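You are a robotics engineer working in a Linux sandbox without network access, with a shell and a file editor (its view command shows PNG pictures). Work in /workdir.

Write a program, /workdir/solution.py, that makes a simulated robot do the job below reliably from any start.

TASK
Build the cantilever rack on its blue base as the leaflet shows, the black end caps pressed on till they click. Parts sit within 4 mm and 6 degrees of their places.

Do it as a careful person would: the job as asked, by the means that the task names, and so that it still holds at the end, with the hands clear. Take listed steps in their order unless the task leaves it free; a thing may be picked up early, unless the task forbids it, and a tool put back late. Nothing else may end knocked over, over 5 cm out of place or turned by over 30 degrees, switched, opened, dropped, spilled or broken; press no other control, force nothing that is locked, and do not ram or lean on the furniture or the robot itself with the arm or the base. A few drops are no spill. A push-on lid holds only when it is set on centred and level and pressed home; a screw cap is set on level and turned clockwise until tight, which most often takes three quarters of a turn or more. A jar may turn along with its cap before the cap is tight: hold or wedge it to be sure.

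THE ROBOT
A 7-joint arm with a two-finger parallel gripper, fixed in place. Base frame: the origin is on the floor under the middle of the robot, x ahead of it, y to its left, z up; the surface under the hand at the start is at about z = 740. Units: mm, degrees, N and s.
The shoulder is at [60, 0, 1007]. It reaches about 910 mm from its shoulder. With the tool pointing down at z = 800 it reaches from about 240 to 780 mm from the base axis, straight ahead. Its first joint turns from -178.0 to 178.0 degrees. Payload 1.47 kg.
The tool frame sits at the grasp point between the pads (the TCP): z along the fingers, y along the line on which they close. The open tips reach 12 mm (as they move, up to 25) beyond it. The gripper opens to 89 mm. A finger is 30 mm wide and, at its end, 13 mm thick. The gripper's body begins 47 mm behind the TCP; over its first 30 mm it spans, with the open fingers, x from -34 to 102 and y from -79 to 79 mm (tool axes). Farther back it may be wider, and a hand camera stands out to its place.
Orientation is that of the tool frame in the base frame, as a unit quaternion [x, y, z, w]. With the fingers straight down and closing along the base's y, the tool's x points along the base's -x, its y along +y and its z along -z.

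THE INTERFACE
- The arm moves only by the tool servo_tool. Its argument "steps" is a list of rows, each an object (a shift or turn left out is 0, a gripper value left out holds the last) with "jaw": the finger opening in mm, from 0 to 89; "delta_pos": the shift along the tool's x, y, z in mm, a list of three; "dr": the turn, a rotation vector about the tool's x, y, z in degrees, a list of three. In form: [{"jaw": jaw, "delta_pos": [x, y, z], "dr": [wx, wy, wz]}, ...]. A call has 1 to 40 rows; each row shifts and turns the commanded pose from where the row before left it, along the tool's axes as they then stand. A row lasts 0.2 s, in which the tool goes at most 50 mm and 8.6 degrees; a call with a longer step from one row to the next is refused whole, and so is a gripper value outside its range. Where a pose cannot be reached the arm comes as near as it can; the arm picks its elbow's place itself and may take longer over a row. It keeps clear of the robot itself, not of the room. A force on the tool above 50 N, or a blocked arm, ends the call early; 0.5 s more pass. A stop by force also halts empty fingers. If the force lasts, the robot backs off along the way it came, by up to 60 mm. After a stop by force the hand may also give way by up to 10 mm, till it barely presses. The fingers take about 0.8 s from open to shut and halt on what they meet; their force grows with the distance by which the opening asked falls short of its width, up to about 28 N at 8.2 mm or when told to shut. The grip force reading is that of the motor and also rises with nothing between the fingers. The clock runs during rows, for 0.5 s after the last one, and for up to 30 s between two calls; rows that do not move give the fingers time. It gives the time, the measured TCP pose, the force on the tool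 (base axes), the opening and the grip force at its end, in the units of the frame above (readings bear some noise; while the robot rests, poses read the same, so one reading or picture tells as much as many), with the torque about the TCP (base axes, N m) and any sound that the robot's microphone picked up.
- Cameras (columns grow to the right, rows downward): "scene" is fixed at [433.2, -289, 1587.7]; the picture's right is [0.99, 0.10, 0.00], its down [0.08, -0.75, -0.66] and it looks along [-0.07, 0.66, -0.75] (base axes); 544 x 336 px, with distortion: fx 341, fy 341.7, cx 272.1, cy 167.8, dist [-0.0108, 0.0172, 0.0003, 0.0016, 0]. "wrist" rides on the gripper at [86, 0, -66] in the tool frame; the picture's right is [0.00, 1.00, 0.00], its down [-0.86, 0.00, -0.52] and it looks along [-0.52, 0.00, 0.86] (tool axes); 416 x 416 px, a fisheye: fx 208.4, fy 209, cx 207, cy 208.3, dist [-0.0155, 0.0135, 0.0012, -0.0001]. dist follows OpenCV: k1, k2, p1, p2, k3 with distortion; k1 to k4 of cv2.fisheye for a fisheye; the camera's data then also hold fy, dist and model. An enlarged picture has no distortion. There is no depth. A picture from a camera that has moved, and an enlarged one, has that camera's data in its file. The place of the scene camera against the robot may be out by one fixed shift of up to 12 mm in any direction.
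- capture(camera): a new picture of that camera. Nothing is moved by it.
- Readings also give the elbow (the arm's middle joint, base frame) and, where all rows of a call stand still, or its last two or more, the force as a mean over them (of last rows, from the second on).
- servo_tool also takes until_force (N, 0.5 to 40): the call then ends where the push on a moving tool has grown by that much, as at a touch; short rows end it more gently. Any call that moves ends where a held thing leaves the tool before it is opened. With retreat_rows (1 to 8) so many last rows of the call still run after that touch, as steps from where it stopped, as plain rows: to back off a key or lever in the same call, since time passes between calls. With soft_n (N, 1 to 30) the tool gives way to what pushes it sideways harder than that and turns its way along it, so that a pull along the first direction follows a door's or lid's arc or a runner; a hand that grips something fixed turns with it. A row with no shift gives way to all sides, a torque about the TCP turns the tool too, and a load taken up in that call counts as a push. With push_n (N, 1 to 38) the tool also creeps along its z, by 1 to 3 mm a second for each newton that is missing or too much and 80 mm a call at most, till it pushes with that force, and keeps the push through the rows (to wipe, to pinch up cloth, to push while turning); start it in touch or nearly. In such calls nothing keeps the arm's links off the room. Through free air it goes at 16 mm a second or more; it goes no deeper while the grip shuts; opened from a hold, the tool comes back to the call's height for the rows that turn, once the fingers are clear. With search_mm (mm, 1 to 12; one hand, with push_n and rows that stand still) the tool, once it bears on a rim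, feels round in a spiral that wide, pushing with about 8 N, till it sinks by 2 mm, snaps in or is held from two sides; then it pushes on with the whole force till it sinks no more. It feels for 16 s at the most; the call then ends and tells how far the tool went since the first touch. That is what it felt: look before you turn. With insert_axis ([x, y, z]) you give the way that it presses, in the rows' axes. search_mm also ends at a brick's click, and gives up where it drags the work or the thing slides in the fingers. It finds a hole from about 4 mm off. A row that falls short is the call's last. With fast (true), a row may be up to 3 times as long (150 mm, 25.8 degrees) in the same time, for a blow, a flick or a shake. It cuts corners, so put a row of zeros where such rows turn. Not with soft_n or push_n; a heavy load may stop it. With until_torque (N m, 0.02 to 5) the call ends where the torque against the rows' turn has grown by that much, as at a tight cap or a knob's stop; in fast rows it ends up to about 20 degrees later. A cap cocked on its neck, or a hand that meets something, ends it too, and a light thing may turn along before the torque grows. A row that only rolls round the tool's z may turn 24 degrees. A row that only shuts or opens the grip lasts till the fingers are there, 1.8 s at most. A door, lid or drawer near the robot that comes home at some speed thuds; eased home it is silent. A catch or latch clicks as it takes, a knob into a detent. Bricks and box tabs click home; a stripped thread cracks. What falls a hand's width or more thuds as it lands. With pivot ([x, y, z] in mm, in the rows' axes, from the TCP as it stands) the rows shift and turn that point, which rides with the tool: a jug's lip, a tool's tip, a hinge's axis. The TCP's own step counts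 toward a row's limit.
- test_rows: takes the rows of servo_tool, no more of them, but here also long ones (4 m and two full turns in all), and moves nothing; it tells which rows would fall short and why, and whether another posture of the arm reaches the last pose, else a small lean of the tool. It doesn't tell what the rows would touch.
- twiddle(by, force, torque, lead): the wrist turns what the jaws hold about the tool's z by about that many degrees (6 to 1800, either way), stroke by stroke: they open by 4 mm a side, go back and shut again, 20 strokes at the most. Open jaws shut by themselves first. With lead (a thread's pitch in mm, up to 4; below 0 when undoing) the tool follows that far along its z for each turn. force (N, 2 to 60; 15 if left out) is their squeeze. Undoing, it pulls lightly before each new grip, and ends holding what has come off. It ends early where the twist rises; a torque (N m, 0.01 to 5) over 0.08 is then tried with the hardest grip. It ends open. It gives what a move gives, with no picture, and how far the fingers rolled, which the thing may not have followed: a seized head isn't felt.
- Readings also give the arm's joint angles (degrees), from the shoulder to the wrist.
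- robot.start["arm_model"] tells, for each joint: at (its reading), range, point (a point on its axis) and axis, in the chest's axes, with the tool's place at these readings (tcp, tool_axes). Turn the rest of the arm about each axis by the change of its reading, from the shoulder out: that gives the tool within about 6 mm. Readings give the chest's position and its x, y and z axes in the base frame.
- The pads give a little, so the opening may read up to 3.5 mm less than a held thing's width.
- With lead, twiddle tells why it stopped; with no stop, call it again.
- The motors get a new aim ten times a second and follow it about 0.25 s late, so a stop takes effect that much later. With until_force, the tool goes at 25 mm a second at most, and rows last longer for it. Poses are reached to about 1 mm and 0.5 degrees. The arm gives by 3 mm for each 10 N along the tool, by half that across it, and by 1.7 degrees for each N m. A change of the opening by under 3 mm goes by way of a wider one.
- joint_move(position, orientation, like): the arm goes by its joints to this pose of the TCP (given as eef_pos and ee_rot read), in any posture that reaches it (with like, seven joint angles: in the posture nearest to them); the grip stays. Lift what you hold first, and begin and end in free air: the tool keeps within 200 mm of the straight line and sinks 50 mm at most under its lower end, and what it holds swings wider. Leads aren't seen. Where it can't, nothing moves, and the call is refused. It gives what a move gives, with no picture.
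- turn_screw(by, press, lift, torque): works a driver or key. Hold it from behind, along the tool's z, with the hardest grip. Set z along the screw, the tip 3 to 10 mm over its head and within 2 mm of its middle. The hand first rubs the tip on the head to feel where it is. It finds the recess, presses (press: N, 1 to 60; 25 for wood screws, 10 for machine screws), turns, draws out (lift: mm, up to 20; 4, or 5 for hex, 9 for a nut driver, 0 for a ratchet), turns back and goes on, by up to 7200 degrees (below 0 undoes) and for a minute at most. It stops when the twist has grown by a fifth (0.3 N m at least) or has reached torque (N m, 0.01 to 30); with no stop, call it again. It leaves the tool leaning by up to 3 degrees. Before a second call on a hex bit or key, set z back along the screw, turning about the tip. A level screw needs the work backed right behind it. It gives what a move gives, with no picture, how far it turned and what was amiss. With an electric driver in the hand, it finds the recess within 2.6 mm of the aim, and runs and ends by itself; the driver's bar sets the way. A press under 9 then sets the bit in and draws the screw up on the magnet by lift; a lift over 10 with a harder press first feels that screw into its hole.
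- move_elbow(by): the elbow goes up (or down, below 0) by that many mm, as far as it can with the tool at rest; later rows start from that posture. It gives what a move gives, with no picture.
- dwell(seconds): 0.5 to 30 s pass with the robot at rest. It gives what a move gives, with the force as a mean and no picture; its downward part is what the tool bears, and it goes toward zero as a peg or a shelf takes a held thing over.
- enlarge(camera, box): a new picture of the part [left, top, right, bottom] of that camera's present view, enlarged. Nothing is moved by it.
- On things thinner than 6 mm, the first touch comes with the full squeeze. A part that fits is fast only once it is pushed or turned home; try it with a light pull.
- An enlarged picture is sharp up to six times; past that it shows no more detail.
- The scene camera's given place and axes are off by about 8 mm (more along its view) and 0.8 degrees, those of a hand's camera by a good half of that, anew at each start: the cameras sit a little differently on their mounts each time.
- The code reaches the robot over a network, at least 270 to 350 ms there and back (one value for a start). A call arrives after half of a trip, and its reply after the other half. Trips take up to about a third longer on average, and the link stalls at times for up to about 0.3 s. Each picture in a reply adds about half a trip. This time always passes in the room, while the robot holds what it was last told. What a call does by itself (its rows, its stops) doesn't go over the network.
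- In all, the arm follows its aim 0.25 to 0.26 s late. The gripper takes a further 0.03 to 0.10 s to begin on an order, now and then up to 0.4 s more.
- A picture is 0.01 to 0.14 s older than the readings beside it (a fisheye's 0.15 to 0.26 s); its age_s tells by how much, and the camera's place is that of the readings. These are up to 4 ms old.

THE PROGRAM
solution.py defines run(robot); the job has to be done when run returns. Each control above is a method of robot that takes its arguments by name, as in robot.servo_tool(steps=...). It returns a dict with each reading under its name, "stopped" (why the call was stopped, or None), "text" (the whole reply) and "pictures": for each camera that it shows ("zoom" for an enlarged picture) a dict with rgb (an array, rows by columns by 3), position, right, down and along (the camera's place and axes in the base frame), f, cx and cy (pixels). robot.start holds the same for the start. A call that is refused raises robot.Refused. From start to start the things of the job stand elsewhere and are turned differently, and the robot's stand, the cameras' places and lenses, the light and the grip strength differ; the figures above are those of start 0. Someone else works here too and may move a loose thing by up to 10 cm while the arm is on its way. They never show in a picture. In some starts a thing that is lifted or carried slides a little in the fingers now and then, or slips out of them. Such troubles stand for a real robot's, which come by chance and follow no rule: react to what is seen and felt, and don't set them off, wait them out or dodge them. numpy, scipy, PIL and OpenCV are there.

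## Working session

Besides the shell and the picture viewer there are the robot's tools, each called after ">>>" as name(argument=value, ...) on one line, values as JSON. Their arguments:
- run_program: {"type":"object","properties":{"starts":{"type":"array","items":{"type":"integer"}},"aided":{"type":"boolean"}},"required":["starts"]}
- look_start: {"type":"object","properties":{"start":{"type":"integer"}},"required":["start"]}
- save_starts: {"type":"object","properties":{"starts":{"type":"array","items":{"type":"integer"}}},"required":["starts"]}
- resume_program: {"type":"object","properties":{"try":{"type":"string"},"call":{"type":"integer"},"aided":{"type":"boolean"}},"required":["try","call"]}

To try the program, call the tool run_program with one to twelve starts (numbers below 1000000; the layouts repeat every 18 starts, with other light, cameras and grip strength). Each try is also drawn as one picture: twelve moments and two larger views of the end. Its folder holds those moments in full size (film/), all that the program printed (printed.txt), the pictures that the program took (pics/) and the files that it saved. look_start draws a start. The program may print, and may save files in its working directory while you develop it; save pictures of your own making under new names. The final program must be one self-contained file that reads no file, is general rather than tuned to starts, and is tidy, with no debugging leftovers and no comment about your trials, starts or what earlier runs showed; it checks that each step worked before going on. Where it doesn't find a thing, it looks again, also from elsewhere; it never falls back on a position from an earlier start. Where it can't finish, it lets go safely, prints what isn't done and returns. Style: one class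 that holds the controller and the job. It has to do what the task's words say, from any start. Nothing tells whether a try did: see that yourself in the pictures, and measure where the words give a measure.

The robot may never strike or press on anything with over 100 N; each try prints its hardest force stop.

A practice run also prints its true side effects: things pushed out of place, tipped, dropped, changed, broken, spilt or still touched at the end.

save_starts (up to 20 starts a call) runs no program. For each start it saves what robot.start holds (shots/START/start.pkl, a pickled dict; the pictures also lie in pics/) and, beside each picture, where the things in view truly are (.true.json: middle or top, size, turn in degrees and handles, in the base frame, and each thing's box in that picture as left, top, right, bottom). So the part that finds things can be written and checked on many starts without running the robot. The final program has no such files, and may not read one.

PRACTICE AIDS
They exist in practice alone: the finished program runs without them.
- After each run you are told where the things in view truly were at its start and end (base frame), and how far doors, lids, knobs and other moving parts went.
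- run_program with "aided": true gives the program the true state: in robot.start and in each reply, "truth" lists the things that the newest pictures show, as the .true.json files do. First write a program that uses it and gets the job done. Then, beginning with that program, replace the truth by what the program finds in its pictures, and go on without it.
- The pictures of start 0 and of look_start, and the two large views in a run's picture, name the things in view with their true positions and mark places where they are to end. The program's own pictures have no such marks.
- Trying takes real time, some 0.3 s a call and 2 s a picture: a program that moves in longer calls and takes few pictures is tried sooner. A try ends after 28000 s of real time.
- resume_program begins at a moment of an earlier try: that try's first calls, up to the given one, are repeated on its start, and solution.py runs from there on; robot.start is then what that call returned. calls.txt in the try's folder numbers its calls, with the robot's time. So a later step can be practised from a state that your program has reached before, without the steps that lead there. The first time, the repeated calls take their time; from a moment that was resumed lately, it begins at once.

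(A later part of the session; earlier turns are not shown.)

```bash
cd /workdir/dev; cat src/g_see.py
```

```text
    # ------------------------------------------------------------ seeing

    def add(self, kind, pose):
        self.things.append(Record(kind=kind, pose=pose, slot=None, tries=0, judged=False, stays=False,
                                  askew=False, unsure=False))
        return self.things[-1]

    def all_of(self, kind):
        return [thing for thing in self.things if thing.kind == kind]

    def scenery(self, *without):
        """The boxes of all known things but these, and their colours."""
        things = [thing for thing in self.things if thing not in without]
        return (np.concatenate([np.zeros((0, 4, 4))] + [t.pose @ SHAPES[t.kind].boxes for t in things]),
                np.concatenate([np.zeros(0, int)] + [SHAPES[t.kind].colours for t in things]))

    def make_view(self, picture, gap):
        axes = np.array([picture['right'], picture['down'], picture['along']]).T
        tool = frame(Rotation.from_matrix(axes).as_matrix(), picture['position']) @ inverse(CAMERA)
        rgb = picture['rgb']
        if not self.greys:
            self.greys.append(table_colour(rgb[:len(rgb) * 3 // 5], np.array([150, 147, 137]), 0.2))
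        grey = table_colour(rgb, np.median(self.greys, axis=0), 0.07) if picture['f'] > 130 else self.greys[0]
        self.greys.append(grey)
        return Record(
            tool=tool, f=picture['f'], centre=np.array([picture['cx'], picture['cy']]),
            tone=((rgb / grey) ** 1.6).astype(np.float32), label=colour_labels(rgb, grey),
            hand=tool @ np.concatenate([fingers(gap), HAND[[0, 2]]]))

    def best_views(self, views, points, count):
        """The views that show the most of these points, and the most sharply."""
        merits = []
        for view in views:
            eye = view.tool @ self.mount
            pixels, depth = project(view, eye, points)
            shown = (labels_at(view.label, pixels) != HIDDEN) & np.isinf(ray_hits(eye[:3, 3], points, view.hand)).all(1)
            merits.append(shown.mean() * np.sqrt(view.f / depth.mean()))
        return [views[k] for k in np.argsort(merits)[::-1][:count] if merits[k] > 0]

    def sights(self, views, kind, pose, *without, count=6):
        """The best views of a thing, each with its camera's pose and the other boxes that lie in line with it."""
        boxes, colours = self.scenery(*without)
        result = []
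        for view in self.best_views(views, moved(pose, SHAPES[kind].inside[:12]), count):
            eye = view.tool @ self.mount
            every = np.concatenate([boxes, view.hand])
            line = eye[:3, 3] + np.linspace(0.1, 1.2, 12)[:, None] * (pose[:3, 3] - eye[:3, 3])
            near = box_distance(line, every).min(0) < SHAPES[kind].reach + 45
            result.append((view, eye, every[near], np.r_[colours, [BLACK] * len(view.hand)][near]))
        return result

    @staticmethod
    def edge_evidence(kind, pose, sights, reach):
        """Rows for the thing's pose and the camera's mount, offsets, weights, scales, and the share that fits."""
        local = inverse(pose)
        table, fitting, total = [np.zeros((0, 15))], 0, 0
        for view, eye, boxes, colours in sights:
            eye = local @ eye
            points, out, offset, found, grain, clear = match_edges(SHAPES[kind], eye, view, reach, (local @ boxes, colours))
            fitting += clear @ (found & (np.abs(offset) < 0.5 + 0.7 * grain))
            total += clear.sum()
            points, out, offset, grain, clear = (array[found] for array in (points, out, offset, grain, clear))
            seen = (points - eye[:3, 3]) @ eye[:3, :3]
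            weight = clear ** 2 * min(1, 25 / max(len(points), 1)) / ((0.4 * grain) ** 2 + (0.001 * seen[:, 2]) ** 2 + 0.02)
            table.append(np.c_[edge_rows(points, out), -edge_rows(seen, out @ eye[:3, :3]), offset, weight,
                               np.maximum(reach / 5, 0.15 + 0.4 * grain)])
        return np.vstack(table), fitting / (total + 5)

    def fit(self, kind, pose, sights, reaches, holds):
        """The pose nearby at which the thing's outline meets the edges in the pictures, and how well it does."""
        start, share = pose, 0
        for reach in reaches:
            table, share = self.edge_evidence(kind, pose, sights, reach)
            pose = stepped(pose, robust_step(table[:, :6], *table[:, 12:].T, holds, difference(start, pose)))
        return pose, share

    @staticmethod
    def coverage(kind, pose, sights, labels=None):
        """For each view: the thing's visible area, the part with its colour, and the sum of its votes."""
        local = inverse(pose)
        return np.array([match_faces(SHAPES[kind], local @ eye, view, labels[view] if labels else view.label,
                                     (local @ boxes, colours))
                         for view, eye, boxes, colours in sights]).reshape(-1, 3)

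    def calibrate(self, pose, views, reaches):
        """Fit the camera's place on the hand together with the base's pose, and give that pose."""
        holds = block_diag(FLAT, firmness((5, 5, 9, 0.5, 0.5, 0.5)))
        for reach in reaches:
            sights = self.sights(views, 'base', pose, *self.all_of('base'), count=12)
            table = self.edge_evidence('base', pose, sights, reach)[0]
            drift = np.r_[difference(levelled(pose), pose), difference(CAMERA, self.mount)]
            step = robust_step(table[:, :12], *table[:, 12:].T, holds, drift)
            self.mount, pose = stepped(self.mount, step[6:]), stepped(pose, step[:6])
        return pose

    def unclaimed(self, views, colour, *without):
        """Each view's labels without the hand and the leaflet, and without what known things of this colour explain."""
        boxes, colours = self.scenery(*without)
        labels = {}
        for view in views:
            eye = view.tool @ self.mount
            label = labels[view] = view.label.copy()
            known = boxes if colour == BLACK else boxes[colours == colour]
            label[(label == colour) & outline_mask(view, eye, known, 2.5)] = CLAIMED
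            for leaflet in self.all_of('leaflet'):
                label[outline_mask(view, eye, leaflet.pose @ LEAFLET_TILES, 2.5)] = CLAIMED
            label[outline_mask(view, eye, view.hand, 2)] = HIDDEN
        return labels

    def likelihood(self, views, labels, votes, corner, pitch, size):
        """The mean vote of the views at each point of a grid."""
        table = np.float32(np.c_[votes, np.arange(CLAIMED + 1) != HIDDEN])
        total = np.zeros((*size, 2), np.float32)
        for view in views:
            total += spread_over(view, view.tool @ self.mount, table[labels[view]], corner, pitch, size)
        return total[..., 0] / np.maximum(total[..., 1], 2)

    def over_table(self, heights):
        """The corner, pitch and size of the grid that lies at these evenly spaced heights over the table's cells."""
        return (self.table.cells[0, 0] + heights[0] * UP, (CELL, CELL, heights[-1] - heights[len(heights) - 2]),
                (*self.table.within.shape, len(heights)))

    def sweep(self, volume, samples, weights, headings):
        """The few poses flat on the table at which weighted samples meet the most in a volume over its cells."""
        padded = np.pad(np.moveaxis(volume, 2, 0), ((0, 0), (60, 60), (60, 60))).astype(np.float32)
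        rows, columns = self.table.within.shape
        scores = np.zeros((len(headings), rows, columns), np.float32)
        for score, heading in zip(scores, headings):
            for (i, j, k), weight in zip(np.rint(moved(turn(z=heading), samples) / CELL).astype(int), weights):
                score += np.float32(weight) * padded[k, 60 + i:60 + i + rows, 60 + j:60 + j + columns]
        scores *= self.table.within
        poses = []
        while len(poses) < 3 and scores.max() > 0:
            k, i, j = np.unravel_index(scores.argmax(), scores.shape)
            poses.append(shift(*self.table.cells[i, j]) @ turn(z=headings[k]))
            scores[np.abs(headings - headings[k]) < 20, max(i - 3, 0):i + 4, max(j - 3, 0):j + 4] = 0
        return poses

    def find_leaflet(self, views):
        """The leaflet stands where the views from before it all show print, and agree on that print."""
        heights, heading = CELL * np.arange(46), azimuth(self.table.top[:3, 3]) - 90
        points = np.float32(self.table.cells[:, :, None] + UP * heights[:, None])
        normal = np.float32((turn(z=heading) @ LEAFLET_LEAN)[:3, 2])
        sums = squares = 0
        for view in views:
            eye, light = view.tool @ self.mount, np.log(view.tone.mean(2) + 0.05)
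            ink = cv2.GaussianBlur(light, (0, 0), view.f / 130) - cv2.GaussianBlur(light, (0, 0), view.f / 40)
            paper = cv2.blur(np.float32(view.label == GREY), (9, 9)) > 0.3
            density = cv2.blur(np.float32((np.abs(ink) > 0.12) & paper), (int(view.f / 6) | 1,) * 2)
            maps = np.dstack([np.tanh(12 * ink) * paper, paper, np.clip(10 * density - 1.4, -1, 1), np.ones_like(ink)])
            maps[outline_mask(view, eye, view.hand, 6)] = 0
            facing = np.clip(2.5 * unit(np.float32(eye[:3, 3]) - points) @ normal, 0, 1)
            seen = spread_over(view, eye, np.float32(maps), *self.over_table(heights)) * facing[..., None]
            sums, squares = sums + seen, squares + seen[..., 0] ** 2
        ink, paper, printed, count = np.moveaxis(sums, 3, 0)
        volume = (ink ** 2 - squares) / np.maximum(paper, 3) + 2 * printed / np.maximum(count, 2)
        face = SHAPES['leaflet'].face[SHAPES['leaflet'].normal[:, 2] > 0.5]
        face = moved(LEAFLET_LEAN, face[face[:, 1] > 25])
        poses = self.sweep(volume, face, np.ones(len(face)), heading + np.arange(-60, 60, 1.5))
        self.things = [thing for thing in self.things if thing.kind != 'leaflet']
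        return [self.add('leaflet', pose @ inverse(LEAFLET_PRINT) @ LEAFLET_LEAN) for pose in poses[:1]]

    def flat_poses(self, views, labels, kind):
        """The likeliest poses of the base or of a holder."""
        form = SHAPES[kind]
        spread = np.arange(-160, 161, 9.0)
        samples = np.array(list(product(spread, spread, [form.boxes[0, 2, 3]])))
        outside = box_distance(samples, form.boxes).min(1)
        inner, ring = outside < 0, (outside > 4) & (outside < 14)
        volume = self.likelihood(views, labels, VOTES[form.colours[0]], *self.over_table([1.7 * samples[0, 2]]))
        weights = inner / inner.sum() - 0.6 * ring / ring.sum()
        poses = self.sweep(volume, samples[inner | ring] * (1, 1, 0), weights[inner | ring], np.arange(0, 180, 5))
        return [pose @ turn(z=half) for pose in poses for half in (0, 180)]

    def find_holders(self, views):
        """Find the wooden holders that aren't known yet, the clearest first, since they look much alike."""
        while True:
            labels = self.unclaimed(views, WOOD)
            fits = [(self.appraise(kind, pose, self.sights(views, kind, pose), labels, (10, 10, 5, 3, 2)), kind)
                    for kind in HOLDERS if not self.all_of(kind) for pose in self.flat_poses(views, labels, kind)]
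            fits = [(fit.score * fit.share, fit.pose, kind) for fit, kind in fits if fit.sound]
            if not fits:
                return
            _, pose, kind = max(fits, key=lambda fit: fit[0])
            self.add(kind, pose)

    def follow_holders(self, views, spot, reach):
        """Correct the poses of the holders near a spot, and look round for those that have been pushed aside."""
        for thing in [thing for thing in self.things if thing.kind in HOLDERS]:
            kind = thing.kind
            if box_distance(spot[None], thing.pose @ SHAPES[kind].boxes).min() < reach:
                sights, labels = self.sights(views, kind, thing.pose, thing), self.unclaimed(views, WOOD, thing)
                here = self.appraise(kind, thing.pose, sights, labels, (4, 3, 2))
                poses = [thing.pose] + self.flat_poses(views, labels, kind) if here.share < 0.45 else []
                fits = [self.appraise(kind, pose, sights, labels, (12, 10, 5, 3, 2))
                        for pose in poses if np.linalg.norm((pose - thing.pose)[:3, 3]) < 120]
                best = max([fit for fit in fits if fit.share > here.share + 0.15] + [here], key=lambda fit: fit.score * fit.sound)
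                LOG('holder', kind, round(here.share, 2), round(best.share, 2), best.sound, (best.pose - thing.pose)[:2, 3]) if poses else 0
                if best.sound and best.share > 0.5:
                    thing.pose = best.pose

    def place_base(self, views):
        """Find the base, and by it the camera's true place on the hand."""
        labels = self.unclaimed(views, BLUE)
        trials = []
        for pose in self.flat_poses(views, labels, 'base')[:2]:
            self.mount = CAMERA
            pose = self.calibrate(pose, views, (16, 12, 8, 5, 3))
            trials.append((self.appraise('base', pose, self.sights(views, 'base', pose), labels, (2,)), self.mount))
        best, self.mount = max(trials, key=lambda trial: trial[0].score, default=(None, CAMERA))
        return best and best.sound and self.add('base', best.pose)

    def plausibility(self, kind, pose, *without):
        """Less for a part that is sunk into other things, and less if they don't bear it up."""
        if kind not in PARTS:
            return 1.0
        form = SHAPES[kind]
        solid = np.concatenate([self.scenery(*without)[0], GROUND[None]])
        solid = solid[box_distance(pose[None, :3, 3], solid)[0] < form.reach + 5]
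        if len(solid) == 0:
            return 0.5
        points = moved(pose, np.vstack([form.edge, form.face]))
        distance = box_distance(points, solid).min(1)
        touching = (points[distance < 3.5] - moved(pose, form.centre[None]))[:, :2].astype(np.float32)
        borne = len(touching) > 2 and cv2.pointPolygonTest(cv2.convexHull(touching), (0.0, 0.0), True) > -3
        return 0.95 ** max(-distance.min() - 2, 0) * (1 if borne else 0.75)

    def appraise(self, kind, pose, sights, labels, reaches, *without):
        """Fit the thing from this pose on, and tell how well the views bear it out."""
        form = SHAPES[kind]
        pose, share = self.fit(kind, pose, sights, reaches, leeway(kind, pose))
        area, right, gain = self.coverage(kind, pose, sights, labels).T
        showing = ((right > 0.4 * area) & (right > 0.03 * form.area.sum())).sum()
        score = gain.sum() * (0.1 + share) * self.plausibility(kind, pose, *without)
        if kind == 'cap' and pose[2, 2] < 0.9:
            score *= 0.7
        sound = share > 0.35 and showing >= 2 and gain.sum() > 0.3 * area.sum()
        sound &= moved(pose, form.vertices)[:, 2].min() > TABLE_Z - 6
        DEBUG(kind, pose[:3, 3], pose[2, :3], round(share, 2), showing, round(gain.sum() / (area.sum() + 1), 2), self.plausibility(kind, pose, *without), int(score))
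        return SimpleNamespace(pose=pose, share=share, score=score, sound=sound)

    def best_variant(self, kind, pose, sights, labels, *without):
        """The best fit among the poses in which the part's main piece fills the same space."""
        spine, _, variants = SPINES[kind]
        poses = [pose @ spine @ variant @ inverse(spine) for variant in variants]
        if kind == 'cap':
            poses += [shift(x, y) @ pose for pose in poses if pose[2, 2] > 0.9 for x, y in 1.2 * CORNERS[::2, :2]]
        if kind == 'cap' or (kind == 'upright' and abs(pose[2, 2]) > 0.98):
            poses = [self.lowered(kind, pose, *without) for pose in poses]
        odds = [self.plausibility(kind, pose, *without) for pose in poses]
        fits = [self.appraise(kind, pose, sights, labels, (4, 3, 2), *without)
                for pose, chance in zip(poses, odds) if chance > 0.5 * max(odds)]
        return max(fits, key=lambda fit: fit.score)

    def lowered(self, kind, pose, *without):
        """The pose moved up or down till the thing rests on the table or on a holder."""
        boxes, colours = self.scenery(*without)
        rises = TABLE_Z - moved(pose, SHAPES[kind].vertices)[:, 2].min() + np.arange(0, 40, 2.0)
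        poses = np.array([shift(z=rise) @ pose for rise in rises])
        return poses[(clearance(poses[:, None] @ SHAPES[kind].boxes, boxes[colours == WOOD], 0) > -1.5).argmax()]

    def rough_poses(self, kind, seed, views, labels):
        """A few poses near the seed in which the part lies within what all views show of its colour."""
        form = SHAPES[kind]
        pitch = np.clip(form.reach / 20, 2.5, 6)
        spine, leans, _ = SPINES[kind]
        room = form.reach + 10
        low = np.r_[seed[:2] - 2 * room, max(TABLE_Z - 1.5 * pitch, seed[2] - 2 * form.reach - 10)]
        size = np.ceil(np.array([4 * room, 4 * room, 2 * form.reach + 50]) / pitch).astype(int) + 3
        volume = self.likelihood(views, labels, VOTES[form.colours[0]], low, (pitch,) * 3, size)
        volume[:, :, [0, 1, -1]] = -1
        inside = moved(inverse(spine) @ form.boxes[0], np.random.default_rng(0).uniform(-0.9, 0.9, (60, 3)))
        turns = [turn(z=yaw) @ turn(y=lean) for lean in leans
                 for yaw in np.arange(0, 360 if 0 < lean < 90 else 180, np.clip(500 / form.reach, 5, 20))
                 if lean or yaw < 1]
        anchors = np.argwhere(volume > 0.35)
        anchors = anchors[np.linalg.norm(low[:2] + pitch * anchors[:, :2] - seed[:2], axis=1) < room]
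        if len(anchors) == 0:
            return []
        anchors = anchors[::len(anchors) // 2000 + 1]
        padded = np.pad(volume, ((0, 0), (0, 0), (30, 30)), constant_values=-1).copy()
        strides = np.array(padded.strides) // padded.itemsize
        cells = np.rint(moved(np.array(turns), inside) / pitch).astype(int) @ strides
        scores = np.array([padded.take(((anchors + (0, 0, 30)) @ strides)[:, None] + row).mean(1) for row in cells])
        poses = []
        axes = np.array(turns)[:, :3, 2]
        while len(poses) < 4 and scores.max() > 0.15:
            k, a = np.unravel_index(scores.argmax(), scores.shape)
            poses.append(shift(*low + pitch * anchors[a]) @ turns[k])
            alike = np.abs(axes @ axes[k]) > np.cos(2 * pitch / form.reach + 0.05)
            scores[np.ix_(alike, np.linalg.norm(anchors - anchors[a], axis=1) < 3.5)] = 0
        return [pose @ turn(x=flip) @ turn(z=roll) @ inverse(spine) for pose in poses for flip in (0, 180)
                for roll in {'pin': [0], 'cap': range(0, 90, 15)}.get(kind, range(0, 360, 30))]

    def recognise(self, kind, seed, views, labels):
        """Try to account for what is seen at the seed as a part of this kind."""
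        form, (spine, _, variants) = SHAPES[kind], SPINES[kind]
        near = self.best_views(views, seed + min(form.reach / 2, 20) * CORNERS, 6)
        poses = self.rough_poses(kind, seed, near, labels)
        if not poses:
            return False
        first = np.clip(form.reach / 6, 4, 10)
        sights = self.sights(views, kind, poses[0])
        for slide in (True, False):
            gains = [self.coverage(kind, pose, sights[:4], labels)[:, 2].sum() for pose in poses]
            fits = [self.appraise(kind, poses[k], sights, labels, (first, first, first / 2, 3))
                    for k in np.argsort(gains)[::-1][:5 if slide else 3]]
            best = max(fits, key=lambda fit: fit.score)
            if not slide or form.reach < 100:
                break
            poses = [best.pose @ spine @ shift(z=z) @ variant @ inverse(spine)
                     for z in range(-72, 73, 8) for variant in variants]
        if best.share > 0.2:
            best = self.best_variant(kind, best.pose, self.sights(views, kind, best.pose), labels)
        return best.sound and self.add(kind, best.pose)

    def find(self, views, kind, heights):
        """Look at these heights for the parts of this kind that aren't known yet; gives the spots that stay unclear."""
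        form = SHAPES[kind]
        spot = np.sort(halves(form.boxes[0]))[1]
        points = self.table.cells[:, :, None] + UP * heights[:, None]
        untried = (self.table.inset > (5 if kind == 'cap' else -20)) & (radius(self.table.cells) < 900)
        unclear, odds = [], None
        for place in self.rejected:
            if sum(np.linalg.norm(other - place) < 10 for other in self.rejected) > 1:
                untried &= np.linalg.norm(self.table.cells[..., :2] - place[:2], axis=2) > 25
        while len(unclear) < 5 and len(self.all_of(kind)) < form.count:
            if odds is None:
                labels = self.unclaimed(views, form.colours[0])
                odds = self.likelihood(views, labels, VOTES[form.colours[0]], *self.over_table(heights))
                odds = np.maximum(odds, 0)
                odds = cv2.GaussianBlur(odds, (0, 0), spot / 10) - 1.5 * cv2.GaussianBlur(odds, (0, 0), 6)
            best = np.unravel_index((odds * untried[..., None]).argmax(), odds.shape)
            if odds[best] < 0.1 or not untried[best[:2]]:
                break
            if self.recognise(kind, points[best], views, labels):
                odds = None
            else:
                untried &= np.linalg.norm(points[:, :, 0, :2] - points[best][:2], axis=2) > 2 * spot + 10
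                unclear.append(points[best])
        return unclear

    def map_table(self, views):
        """Find the grey work table among its neighbours, as a grid of cells that are on it."""
        steps = np.arange(-1320, 1321, CELL)
        cells = np.stack(np.meshgrid(steps + SHOULDER[0], steps, [TABLE_Z], indexing='ij'), -1)[:, :, 0]
        votes = self.likelihood(views, self.unclaimed(views, GREY), TABLE_VOTES, cells[0, 0], (CELL,) * 3,
                                (*cells.shape[:2], 1))[..., 0]
        middle = (len(steps) // 2,) * 2
        trials = []
        for heading in np.arange(0, 360, 1.5):
            turned = cv2.warpAffine(votes, cv2.getRotationMatrix2D(middle, -heading, 1), votes.shape)
            score = cv2.blur(turned, tuple(np.int32(2 * halves(TABLE)[1::-1] / CELL).tolist()))
            near = (np.abs(steps[:, None]) < 500) & (steps > 400) & (steps < 900)
            i, j = np.unravel_index(np.where(near, score, -1).argmax(), score.shape)
            trials.append((score[i, j], heading, steps[i], steps[j]))
        _, heading, x, y = max(trials)
        top = shift(SHOULDER[0]) @ turn(z=heading) @ shift(x, y) @ TABLE
        inset = -box_distance(cells.reshape(-1, 3), top[None]).reshape(votes.shape)
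        j, i, columns, rows = cv2.boundingRect(np.uint8(inset > -20))
        crop = np.s_[i:i + rows, j:j + columns]
        self.table = SimpleNamespace(cells=cells[crop], inset=inset[crop], within=inset[crop] > -20, top=top)
```

```bash
cd /workdir/dev; cat src/d_vision.py
```

```text
# ---------------------------------------------------------------- pictures

def table_colour(rgb, guess, tolerance):
    """The colour of the grey table in this picture: that of the pixels with nearly the tint of the guess."""
    pixels = cv2.blur(rgb, (3, 3))[::3, ::3].reshape(-1, 3)
    light = pixels / guess
    alike = (np.ptp(light, axis=1) < tolerance * light.mean(1)) & (light.mean(1) > 0.6)
    return np.median(pixels[alike], axis=0) if alike.mean() > 0.06 else guess


def colour_labels(rgb, grey):
    """The colour of each pixel. Hues are taken in linear light, where glare changes them least."""
    smooth = cv2.GaussianBlur(rgb.astype(np.float32), (0, 0), 0.6)
    light = smooth / grey.astype(np.float32)
    hue = (cv2.cvtColor(light ** 2.2, cv2.COLOR_RGB2HSV)[..., 0] + 20) % 360 - 20
    value, chroma = light.max(2), np.ptp(light, axis=2)
    pure = chroma / (value + 1e-6)
    bluish = cv2.GaussianBlur(light[..., 2] - light[..., 1], (0, 0), 1.2) > np.interp(value, (0.45, 0.75, 0.85), (0.008, 0.012, 0.024))
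    label = np.full(hue.shape, OTHER, np.uint8)
    label[pure < 0.16] = GREY
    dark = ((value < 0.45) & (chroma < 0.07)) | ((value < 0.85) & (pure < 0.16) & bluish)
    label[dark | ((cv2.morphologyEx(np.uint8(dark), cv2.MORPH_CLOSE, np.ones((3, 3))) > 0) & (value < 0.7))] = BLACK
    label[(hue > 222) & (hue < 250) & (pure > 0.24) & (chroma > 0.055)] = BLUE
    label[(hue > 90) & (hue < 150) & (pure > 0.22) & (chroma > 0.04)] = GREEN
    warm = (hue < 68) & (pure > 0.16) & (chroma > 0.1)
    label[warm] = WOOD
    label[warm & (hue > 45 - 18 * pure) & ((pure > 0.36) | (hue > 56)) & (value > 0.4)] = YELLOW
    label[warm & (pure > 0.3) & (hue < 4.5 + 12.5 * value)] = ORANGE
    label[warm & (pure > 0.2) & (value > 0.9) & (hue < np.interp(smooth[..., 0], (150, 200, 230, 247), (0, 20.5, 24.5, 26.5)))] = ORANGE
    return label


def project(view, eye, points):
    """The pixels at which a camera with the pose eye shows these points, and their depths."""
    local = (points - eye[:3, 3]) @ eye[:3, :3]
    depth = np.maximum(local[..., 2], 1.0)
    return local[..., :2] / depth[..., None] * view.f + view.centre, depth


def labels_at(label, pixels):
    index = np.rint(pixels).astype(int)
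    x, y = index[..., 0], index[..., 1]
    inside = (x >= 0) & (y >= 0) & (x < label.shape[1]) & (y < label.shape[0])
    return np.where(inside, label.ravel()[np.where(inside, y * label.shape[1] + x, 0)], HIDDEN)


def spread_over(view, eye, image, corner, pitch, size):
    """What a picture shows at each point of a grid (x, y, z); zero where the point is out of sight."""
    lens = np.array([[view.f, 0, view.centre[0]], [0, view.f, view.centre[1]], [0, 0, 1]])
    grid = lens @ (inverse(eye) @ frame(np.diag(pitch), corner))[:3]
    flat = grid[2, 0] * np.arange(size[0])[:, None] + grid[2, 1] * np.arange(size[1])
    layers = np.zeros((size[2], size[0], size[1], *image.shape[2:]), np.float32)
    for k, layer in enumerate(layers):
        plane = np.c_[grid[:, 1], grid[:, 0], grid[:, 3] + k * grid[:, 2]]
        cv2.warpPerspective(image, plane, (size[1], size[0]), layer, cv2.INTER_LINEAR | cv2.WARP_INVERSE_MAP)
        if flat.min() + plane[2, 2] < 20:
            layer[flat + plane[2, 2] < 20] = 0
    return np.moveaxis(layers, 0, 2)


def outline_mask(view, eye, boxes, grow):
    """The pixels that these boxes cover when they are grown by so many mm."""
    mask = np.zeros(view.label.shape, np.uint8)
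    pixels, depth = project(view, eye, moved(boxes, RIMS * (1 + grow / halves(boxes))[:, None]))
    for points, ahead in zip(np.rint(pixels).astype(np.int32), depth > 5):
        if ahead.any():
            cv2.fillConvexPoly(mask, cv2.convexHull(points[ahead]), 1)
    return mask > 0


def votes_for(colour):
    """How strongly a pixel with each label speaks for or against a thing of this colour."""
    votes = np.full(CLAIMED + 1, -0.15)
    votes[[GREY, OTHER, PRINT, WOOD, BLACK, HIDDEN, CLAIMED]] = -1, -0.7, -1, -0.5, -0.4, 0, 0
    votes[colour] = 0.3 if colour == GREY else 1
    if colour == GREY:
        votes[[BLUE, BLACK, OTHER, WOOD]] = -1, 0, 0, -0.2
    return votes


VOTES = np.array([votes_for(colour) for colour in range(PRINT + 1)])
TABLE_VOTES = np.array([1, 0.5, 1, 1, 0, -1, 0, -1.5, 0, 0, 0])
TAPS = np.arange(-10, 11)
LAGS = TAPS[:, None] - TAPS[4:-4]
SLOPE = (LAGS * np.exp(-LAGS ** 2 / 4.5) / 4.3).astype(np.float32)
STEP = (-np.sign(LAGS) * (np.abs(LAGS) <= 4) / 4).astype(np.float32)


def find_edges(view, pixels, pace, colour, sense):
    """Search across edges, six paces either way, for where a colour ends (sense 1), begins (-1) or is shaded (0).

    Gives how many paces off each edge lies, whether there is one, and whether another part covers the spot.
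    """
    grid = (pixels[:, None] + pace[:, None] * TAPS[:, None]).astype(np.float32)
    tone = np.swapaxes(cv2.remap(view.tone, grid, None, cv2.INTER_LINEAR), 1, 2)
    slope = tone @ SLOPE
    slope = np.linalg.norm(slope - 0.6 * slope.mean(1, keepdims=True), axis=1)
    labels = cv2.remap(view.label, grid, None, cv2.INTER_NEAREST)
    within = labels == colour[:, None]
    covered = ((labels >= BLUE) & (labels <= YELLOW) & ~within)[:, 5:11].mean(1) > 0.6
    change = np.where(sense[:, None] == 0, 1, np.clip(within @ STEP * sense[:, None], 0, 1))
    rows = np.arange(len(pixels))
    best = (slope * (0.05 + change) * np.exp(-(TAPS[4:-4] / 9) ** 2)).argmax(1).clip(1, 11)
    for _ in range(2):
        best = (best + slope[rows[:, None], best[:, None] + (-1, 0, 1)].argmax(1) - 1).clip(1, 11)
    a, b, c = (slope[rows, best + k] for k in (-1, 0, 1))
    found = (b >= np.maximum(a, c)) & (change[rows, best] > 0.2) & ((sense != 0) | (b > 0.025 * tone.mean((1, 2))))
    return best - 6 + np.clip((a - c) / np.minimum(2 * (a - 2 * b + c), -1e-9), -1, 1), found, covered


def match_edges(form, eye, view, reach, others):
    """Look for the outline of a shape within reach of where it should be.

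    The camera's pose eye and the other things (boxes, colours) are given in the shape's frame. For each
    visible point of the outline this gives its place, its outward direction, how far out the picture shows
    it, whether it does, the size of a pixel there, and a weight that is lower where no colour changes.
    A black thing merges with its shadow, so the creases round its top count as outline too.
    """
    origin = eye[:3, 3]
    facing = np.einsum('nkj,nj->nk', form.sides, origin - form.edge)
    crease = (facing.min(1) > 0) & (np.abs(form.sides[:, :, 2]).max(1) > 0.99) & (form.colours[0] == BLACK)
    on = np.flatnonzero((facing[:, 0] * facing[:, 1] < 0) | crease)
    out = unit(np.cross(form.tangent[on], form.edge[on] - origin))
    out *= np.sign(np.einsum('nj,nkj->n', out, form.sides[on]))[:, None]
    owner = form.edge_piece[on]
    points = form.edge[on] + out * form.rounding[owner, None]
    pixels, depth = project(view, eye, points)
    keep = (depth > 20) & (pixels > 6).all(1) & (pixels < np.array(view.label.shape[::-1]) - 7).all(1)
    points, out, owner, pixels, crease = points[keep], out[keep], owner[keep], pixels[keep], crease[on][keep]
    if len(points) == 0:
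        return points, out, np.zeros(0), np.zeros(0, bool), np.zeros(0), np.zeros(0)
    across = project(view, eye, points + out)[0] - pixels
    grain = 1 / np.linalg.norm(across, axis=1)
    boxes, colours = np.concatenate([form.boxes, others[0]]), np.concatenate([form.colours, others[1]])
    aside = out * np.maximum(0.8, 1.3 * grain)[:, None]
    hits = ray_hits(origin, np.vstack([points - aside, points + aside]), boxes).reshape(2, len(points), -1)
    hits[:, np.arange(len(points)), owner] = np.inf
    nearest = hits.min(2) - np.linalg.norm(points - origin, axis=1)
    own, beyond = colours[owner], np.where(np.isfinite(nearest[1]), colours[hits[1].argmin(1)], GREY)
    sense = np.where(own == GREY, -1 * (beyond == BLUE), (beyond != own) & ~crease)
    keep = (nearest[0] > -2.5) & (nearest[1] > np.where(sense == 0, 4, -6)) & ((sense != 0) | (reach <= 4))
    if not keep.any():
        return points[keep], out[keep], np.zeros(0), np.zeros(0, bool), np.zeros(0), np.zeros(0)
    pace = np.maximum(reach / 6, grain[keep] / 2)
    offset, found, covered = find_edges(view, pixels[keep], across[keep] * pace[:, None],
                                        np.where(own == GREY, beyond, own)[keep], sense[keep])
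    weight = np.where((sense == 0) & ~crease, 0.4, 1)[keep] * np.where(covered, 0.1, 1)
    return points[keep], out[keep], offset * pace, found, grain[keep], weight


def match_faces(form, eye, view, label, others):
    """The visible area of a shape, the part of it that has the right colour, and the sum of its votes."""
    origin = eye[:3, 3]
    area = form.area * np.einsum('nj,nj->n', form.normal, unit(origin - form.face))
    seen = labels_at(label, project(view, eye, form.face)[0])
    on = np.flatnonzero((area > 0) & (seen != HIDDEN))
    if len(on) == 0:
        return np.zeros(3)
    hits = ray_hits(origin, form.face[on], np.concatenate([form.boxes, others[0]]))
    hits[np.arange(len(on)), form.face_piece[on]] = np.inf
    on = on[hits.min(1) > np.linalg.norm(form.face[on] - origin, axis=1) - 1.5]
    colour = form.colours[form.face_piece[on]]
    painted = colour != GREY
    return np.array([painted, painted & (seen[on] == colour), VOTES[colour, seen[on]]]) @ area[on]


def edge_maps(view):
    """How clearly a picture shows a level edge at each pixel, and how clearly an upright one."""
    light, maps = np.log(view.tone + 0.02), []
    for axis, way in enumerate((1, -1)):
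        smooth = cv2.GaussianBlur(light, (0, 0), **dict(zip(('sigmaX', 'sigmaY'), (2.5, 0.8)[::way])))
        slope = np.linalg.norm(np.gradient(smooth, axis=axis), axis=2)
        ridge = np.maximum(slope - cv2.blur(slope, (1, 11)[::way]), 0)
        maps.append(ridge / (cv2.dilate(ridge, np.ones((11, 1)[::way], np.uint8)) + 0.02))
    return maps


def unhidden(form, origins, points):
    """Whether each of these points of a shape can be seen from each origin (origins by points)."""
    pace, free = 1 / (np.float32(origins[:, None] - points) + 1e-6), True
    for bounds in form.boxes:
        middle, half = np.float32(bounds[:3, 3] - points) * pace, np.float32(halves(bounds) - 1.6) * np.abs(pace)
        enter = np.maximum.reduce(np.moveaxis(middle - half, 2, 0).copy())
        leave = np.minimum.reduce(np.moveaxis(middle + half, 2, 0).copy())
        free = free & ((enter > leave) | (enter < 0))
    return free


def explained(form, poses, rays):
    """For each pose of a part in a camera's frame, the share of these lines of sight that meet it."""
    origins, pace, met = inverse(poses)[:, None, :3, 3], 1 / (np.float32(rays @ poses[:, :3, :3]) + 1e-6), False
    for bounds in form.boxes:
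        middle, half = np.float32(bounds[:3, 3] - origins) * pace, np.float32(halves(bounds) + 1) * np.abs(pace)
        met = met | ((middle - half).max(2) < (middle + half).min(2))
    return met.sum(1) / (len(rays) + 1)


def grip_merits(form, view, poses, maps, tolerance):
    """How well a picture bears out each of many poses of a held part in the camera's frame.

    The maps tell of level and upright edges, of the part's colour, and of what the hand leaves in sight.
    Creases count as well as the outline, and level edges count double, since they show how the part has slid.
    """
    origins = inverse(poses)[:, :3, 3]

    def pixels(points):
        return np.float32(project(view, np.eye(4), moved(poses, points))[0])

    def sample(image, where):
        return cv2.remap(image, where, None, cv2.INTER_LINEAR)

    def mean(weights, values):
        return (weights * values).sum(1) / (weights.sum(1) + weights[0].sum() + 20) * 2

    level = np.abs(form.tangent @ poses[0, 0, :3]) > 0.7
    on = np.flatnonzero(level | (np.arange(len(level)) % 3 == 0))
    sides, points = form.sides[on], form.edge[on] - form.blunt * form.sides[on].sum(1)
    facing = np.einsum('mkj,nj->knm', sides, origins) > np.einsum('mkj,mj->km', sides, points)[:, None]
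    shown = (facing[0] ^ facing[1]) | (facing[0] & ((sides[:, 0] * sides[:, 1]).sum(1) < 0.5))
    where = pixels(points)
    length = np.minimum(np.linalg.norm(pixels(points + form.tangent[on]) - where, axis=2) * 100 / view.f, 1.5)
    window = np.ones((2 * int(tolerance * view.f / 100) + 1,) * 2, np.uint8)
    found = np.where(level[on], *(sample(cv2.dilate(image, window), where) for image in maps[:2]))
    merit = mean(shown * unhidden(form, origins, points) * sample(maps[3], where) * length * (3 + 3 * level[on]),
                 found - 0.25)
    on = np.flatnonzero(form.colours[form.face_piece] != GREY)[::len(form.face) // 300 + 1]
    rays, where = origins[:, None] - form.face[on], pixels(form.face[on])
    square = np.maximum(np.einsum('mj,nmj->nm', form.normal[on], unit(rays)), 0)
    area = square * form.area[on] * unhidden(form, origins, form.face[on]) * 1e4 / (rays ** 2).sum(2)
    votes = sample(maps[2], where)
    return merit + 0.4 * mean(area * sample(maps[3], where), votes * np.where(votes < 0, np.minimum(2.5 * square, 1), 1))


def edge_rows(points, out):
    """How far each outline point moves outward for a step (shift, rotation vector) of its frame."""
    return np.c_[out, np.radians(np.cross(points, out))]


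def firmness(spreads, about=np.eye(4)):
    """Rows that hold a pose to where it is, within these spreads of shift and turn in the frame about."""
    axes = about[:3, :3].T
    rows = np.r_[edge_rows(np.tile(about[:3, 3], (3, 1)), axes), np.c_[np.zeros((3, 3)), axes]]
    return rows / np.array(spreads, float)[:, None]


def robust_step(rows, offsets, weights, scales, holds, drift):
    """The step that best explains the offsets, paying little heed to those far beyond their scales.

    Outlines may show a little too wide or too narrow all round, so that is solved for as well.
    """
    rows, holds, drift = np.c_[rows, np.ones(len(rows))], block_diag(holds, 1 / 0.3), np.r_[drift, 0]
    step = np.zeros(rows.shape[1])
    for widen in (2.0, 1.4, 1.0, 1.0):
        trust = weights / (1 + ((offsets - rows @ step) / (widen * scales)) ** 2)
        step = np.linalg.solve(rows.T @ (rows * trust[:, None]) + holds.T @ holds,
                               rows.T @ (offsets * trust) - holds.T @ holds @ drift)
    LASTD[0] = step[-1]
    return step[:-1]


# The frame of each part's main piece with z along its axis, the leans of that axis that are searched, and
# the turns that leave the main piece in the same space.
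ROLLS = [turn(x=flip) @ turn(z=roll) for flip in (0, 180) for roll in (0, 90, 180, 270)]
SPINES = {'upright': (np.eye(4), (0, 80, 85, 90), ROLLS),
          'tie': (shift(z=13) @ turn(y=90), (0, 70, 78, 84, 90), ROLLS),
          'arm': (shift(z=13) @ turn(x=90), (0, 45, 60, 74, 82, 90), ROLLS),
          'pin': (shift(z=8), (0, 90), ROLLS[::4]),
          'cap': (shift(z=1), (0,), ROLLS[::4] + [roll @ turn(x=90) for roll in ROLLS[:4]])}
CELL = 6.0
DEBUG = lambda *a: None
LOG = print
TRUTH = SHOW = lambda *a: ""
LASTD = [0]
FLAT = firmness((30, 30, 0.3, 0.1, 0.1, 15))


def leeway(kind, pose):
    """How firmly a first guess at a pose is held. A cap's outline tells little of its lean or its height."""
    if kind not in PARTS:
        return FLAT
    lean = {'cap': 0.2, 'pin': 4}.get(kind, 15)
    grounded = kind == 'cap' and abs(moved(pose, SHAPES[kind].vertices)[:, 2].min() - TABLE_Z) < 0.01
    return firmness((10, 10, 0.25 if grounded else 10, lean, lean, 15), frame(pose[:3, :3].T))
```

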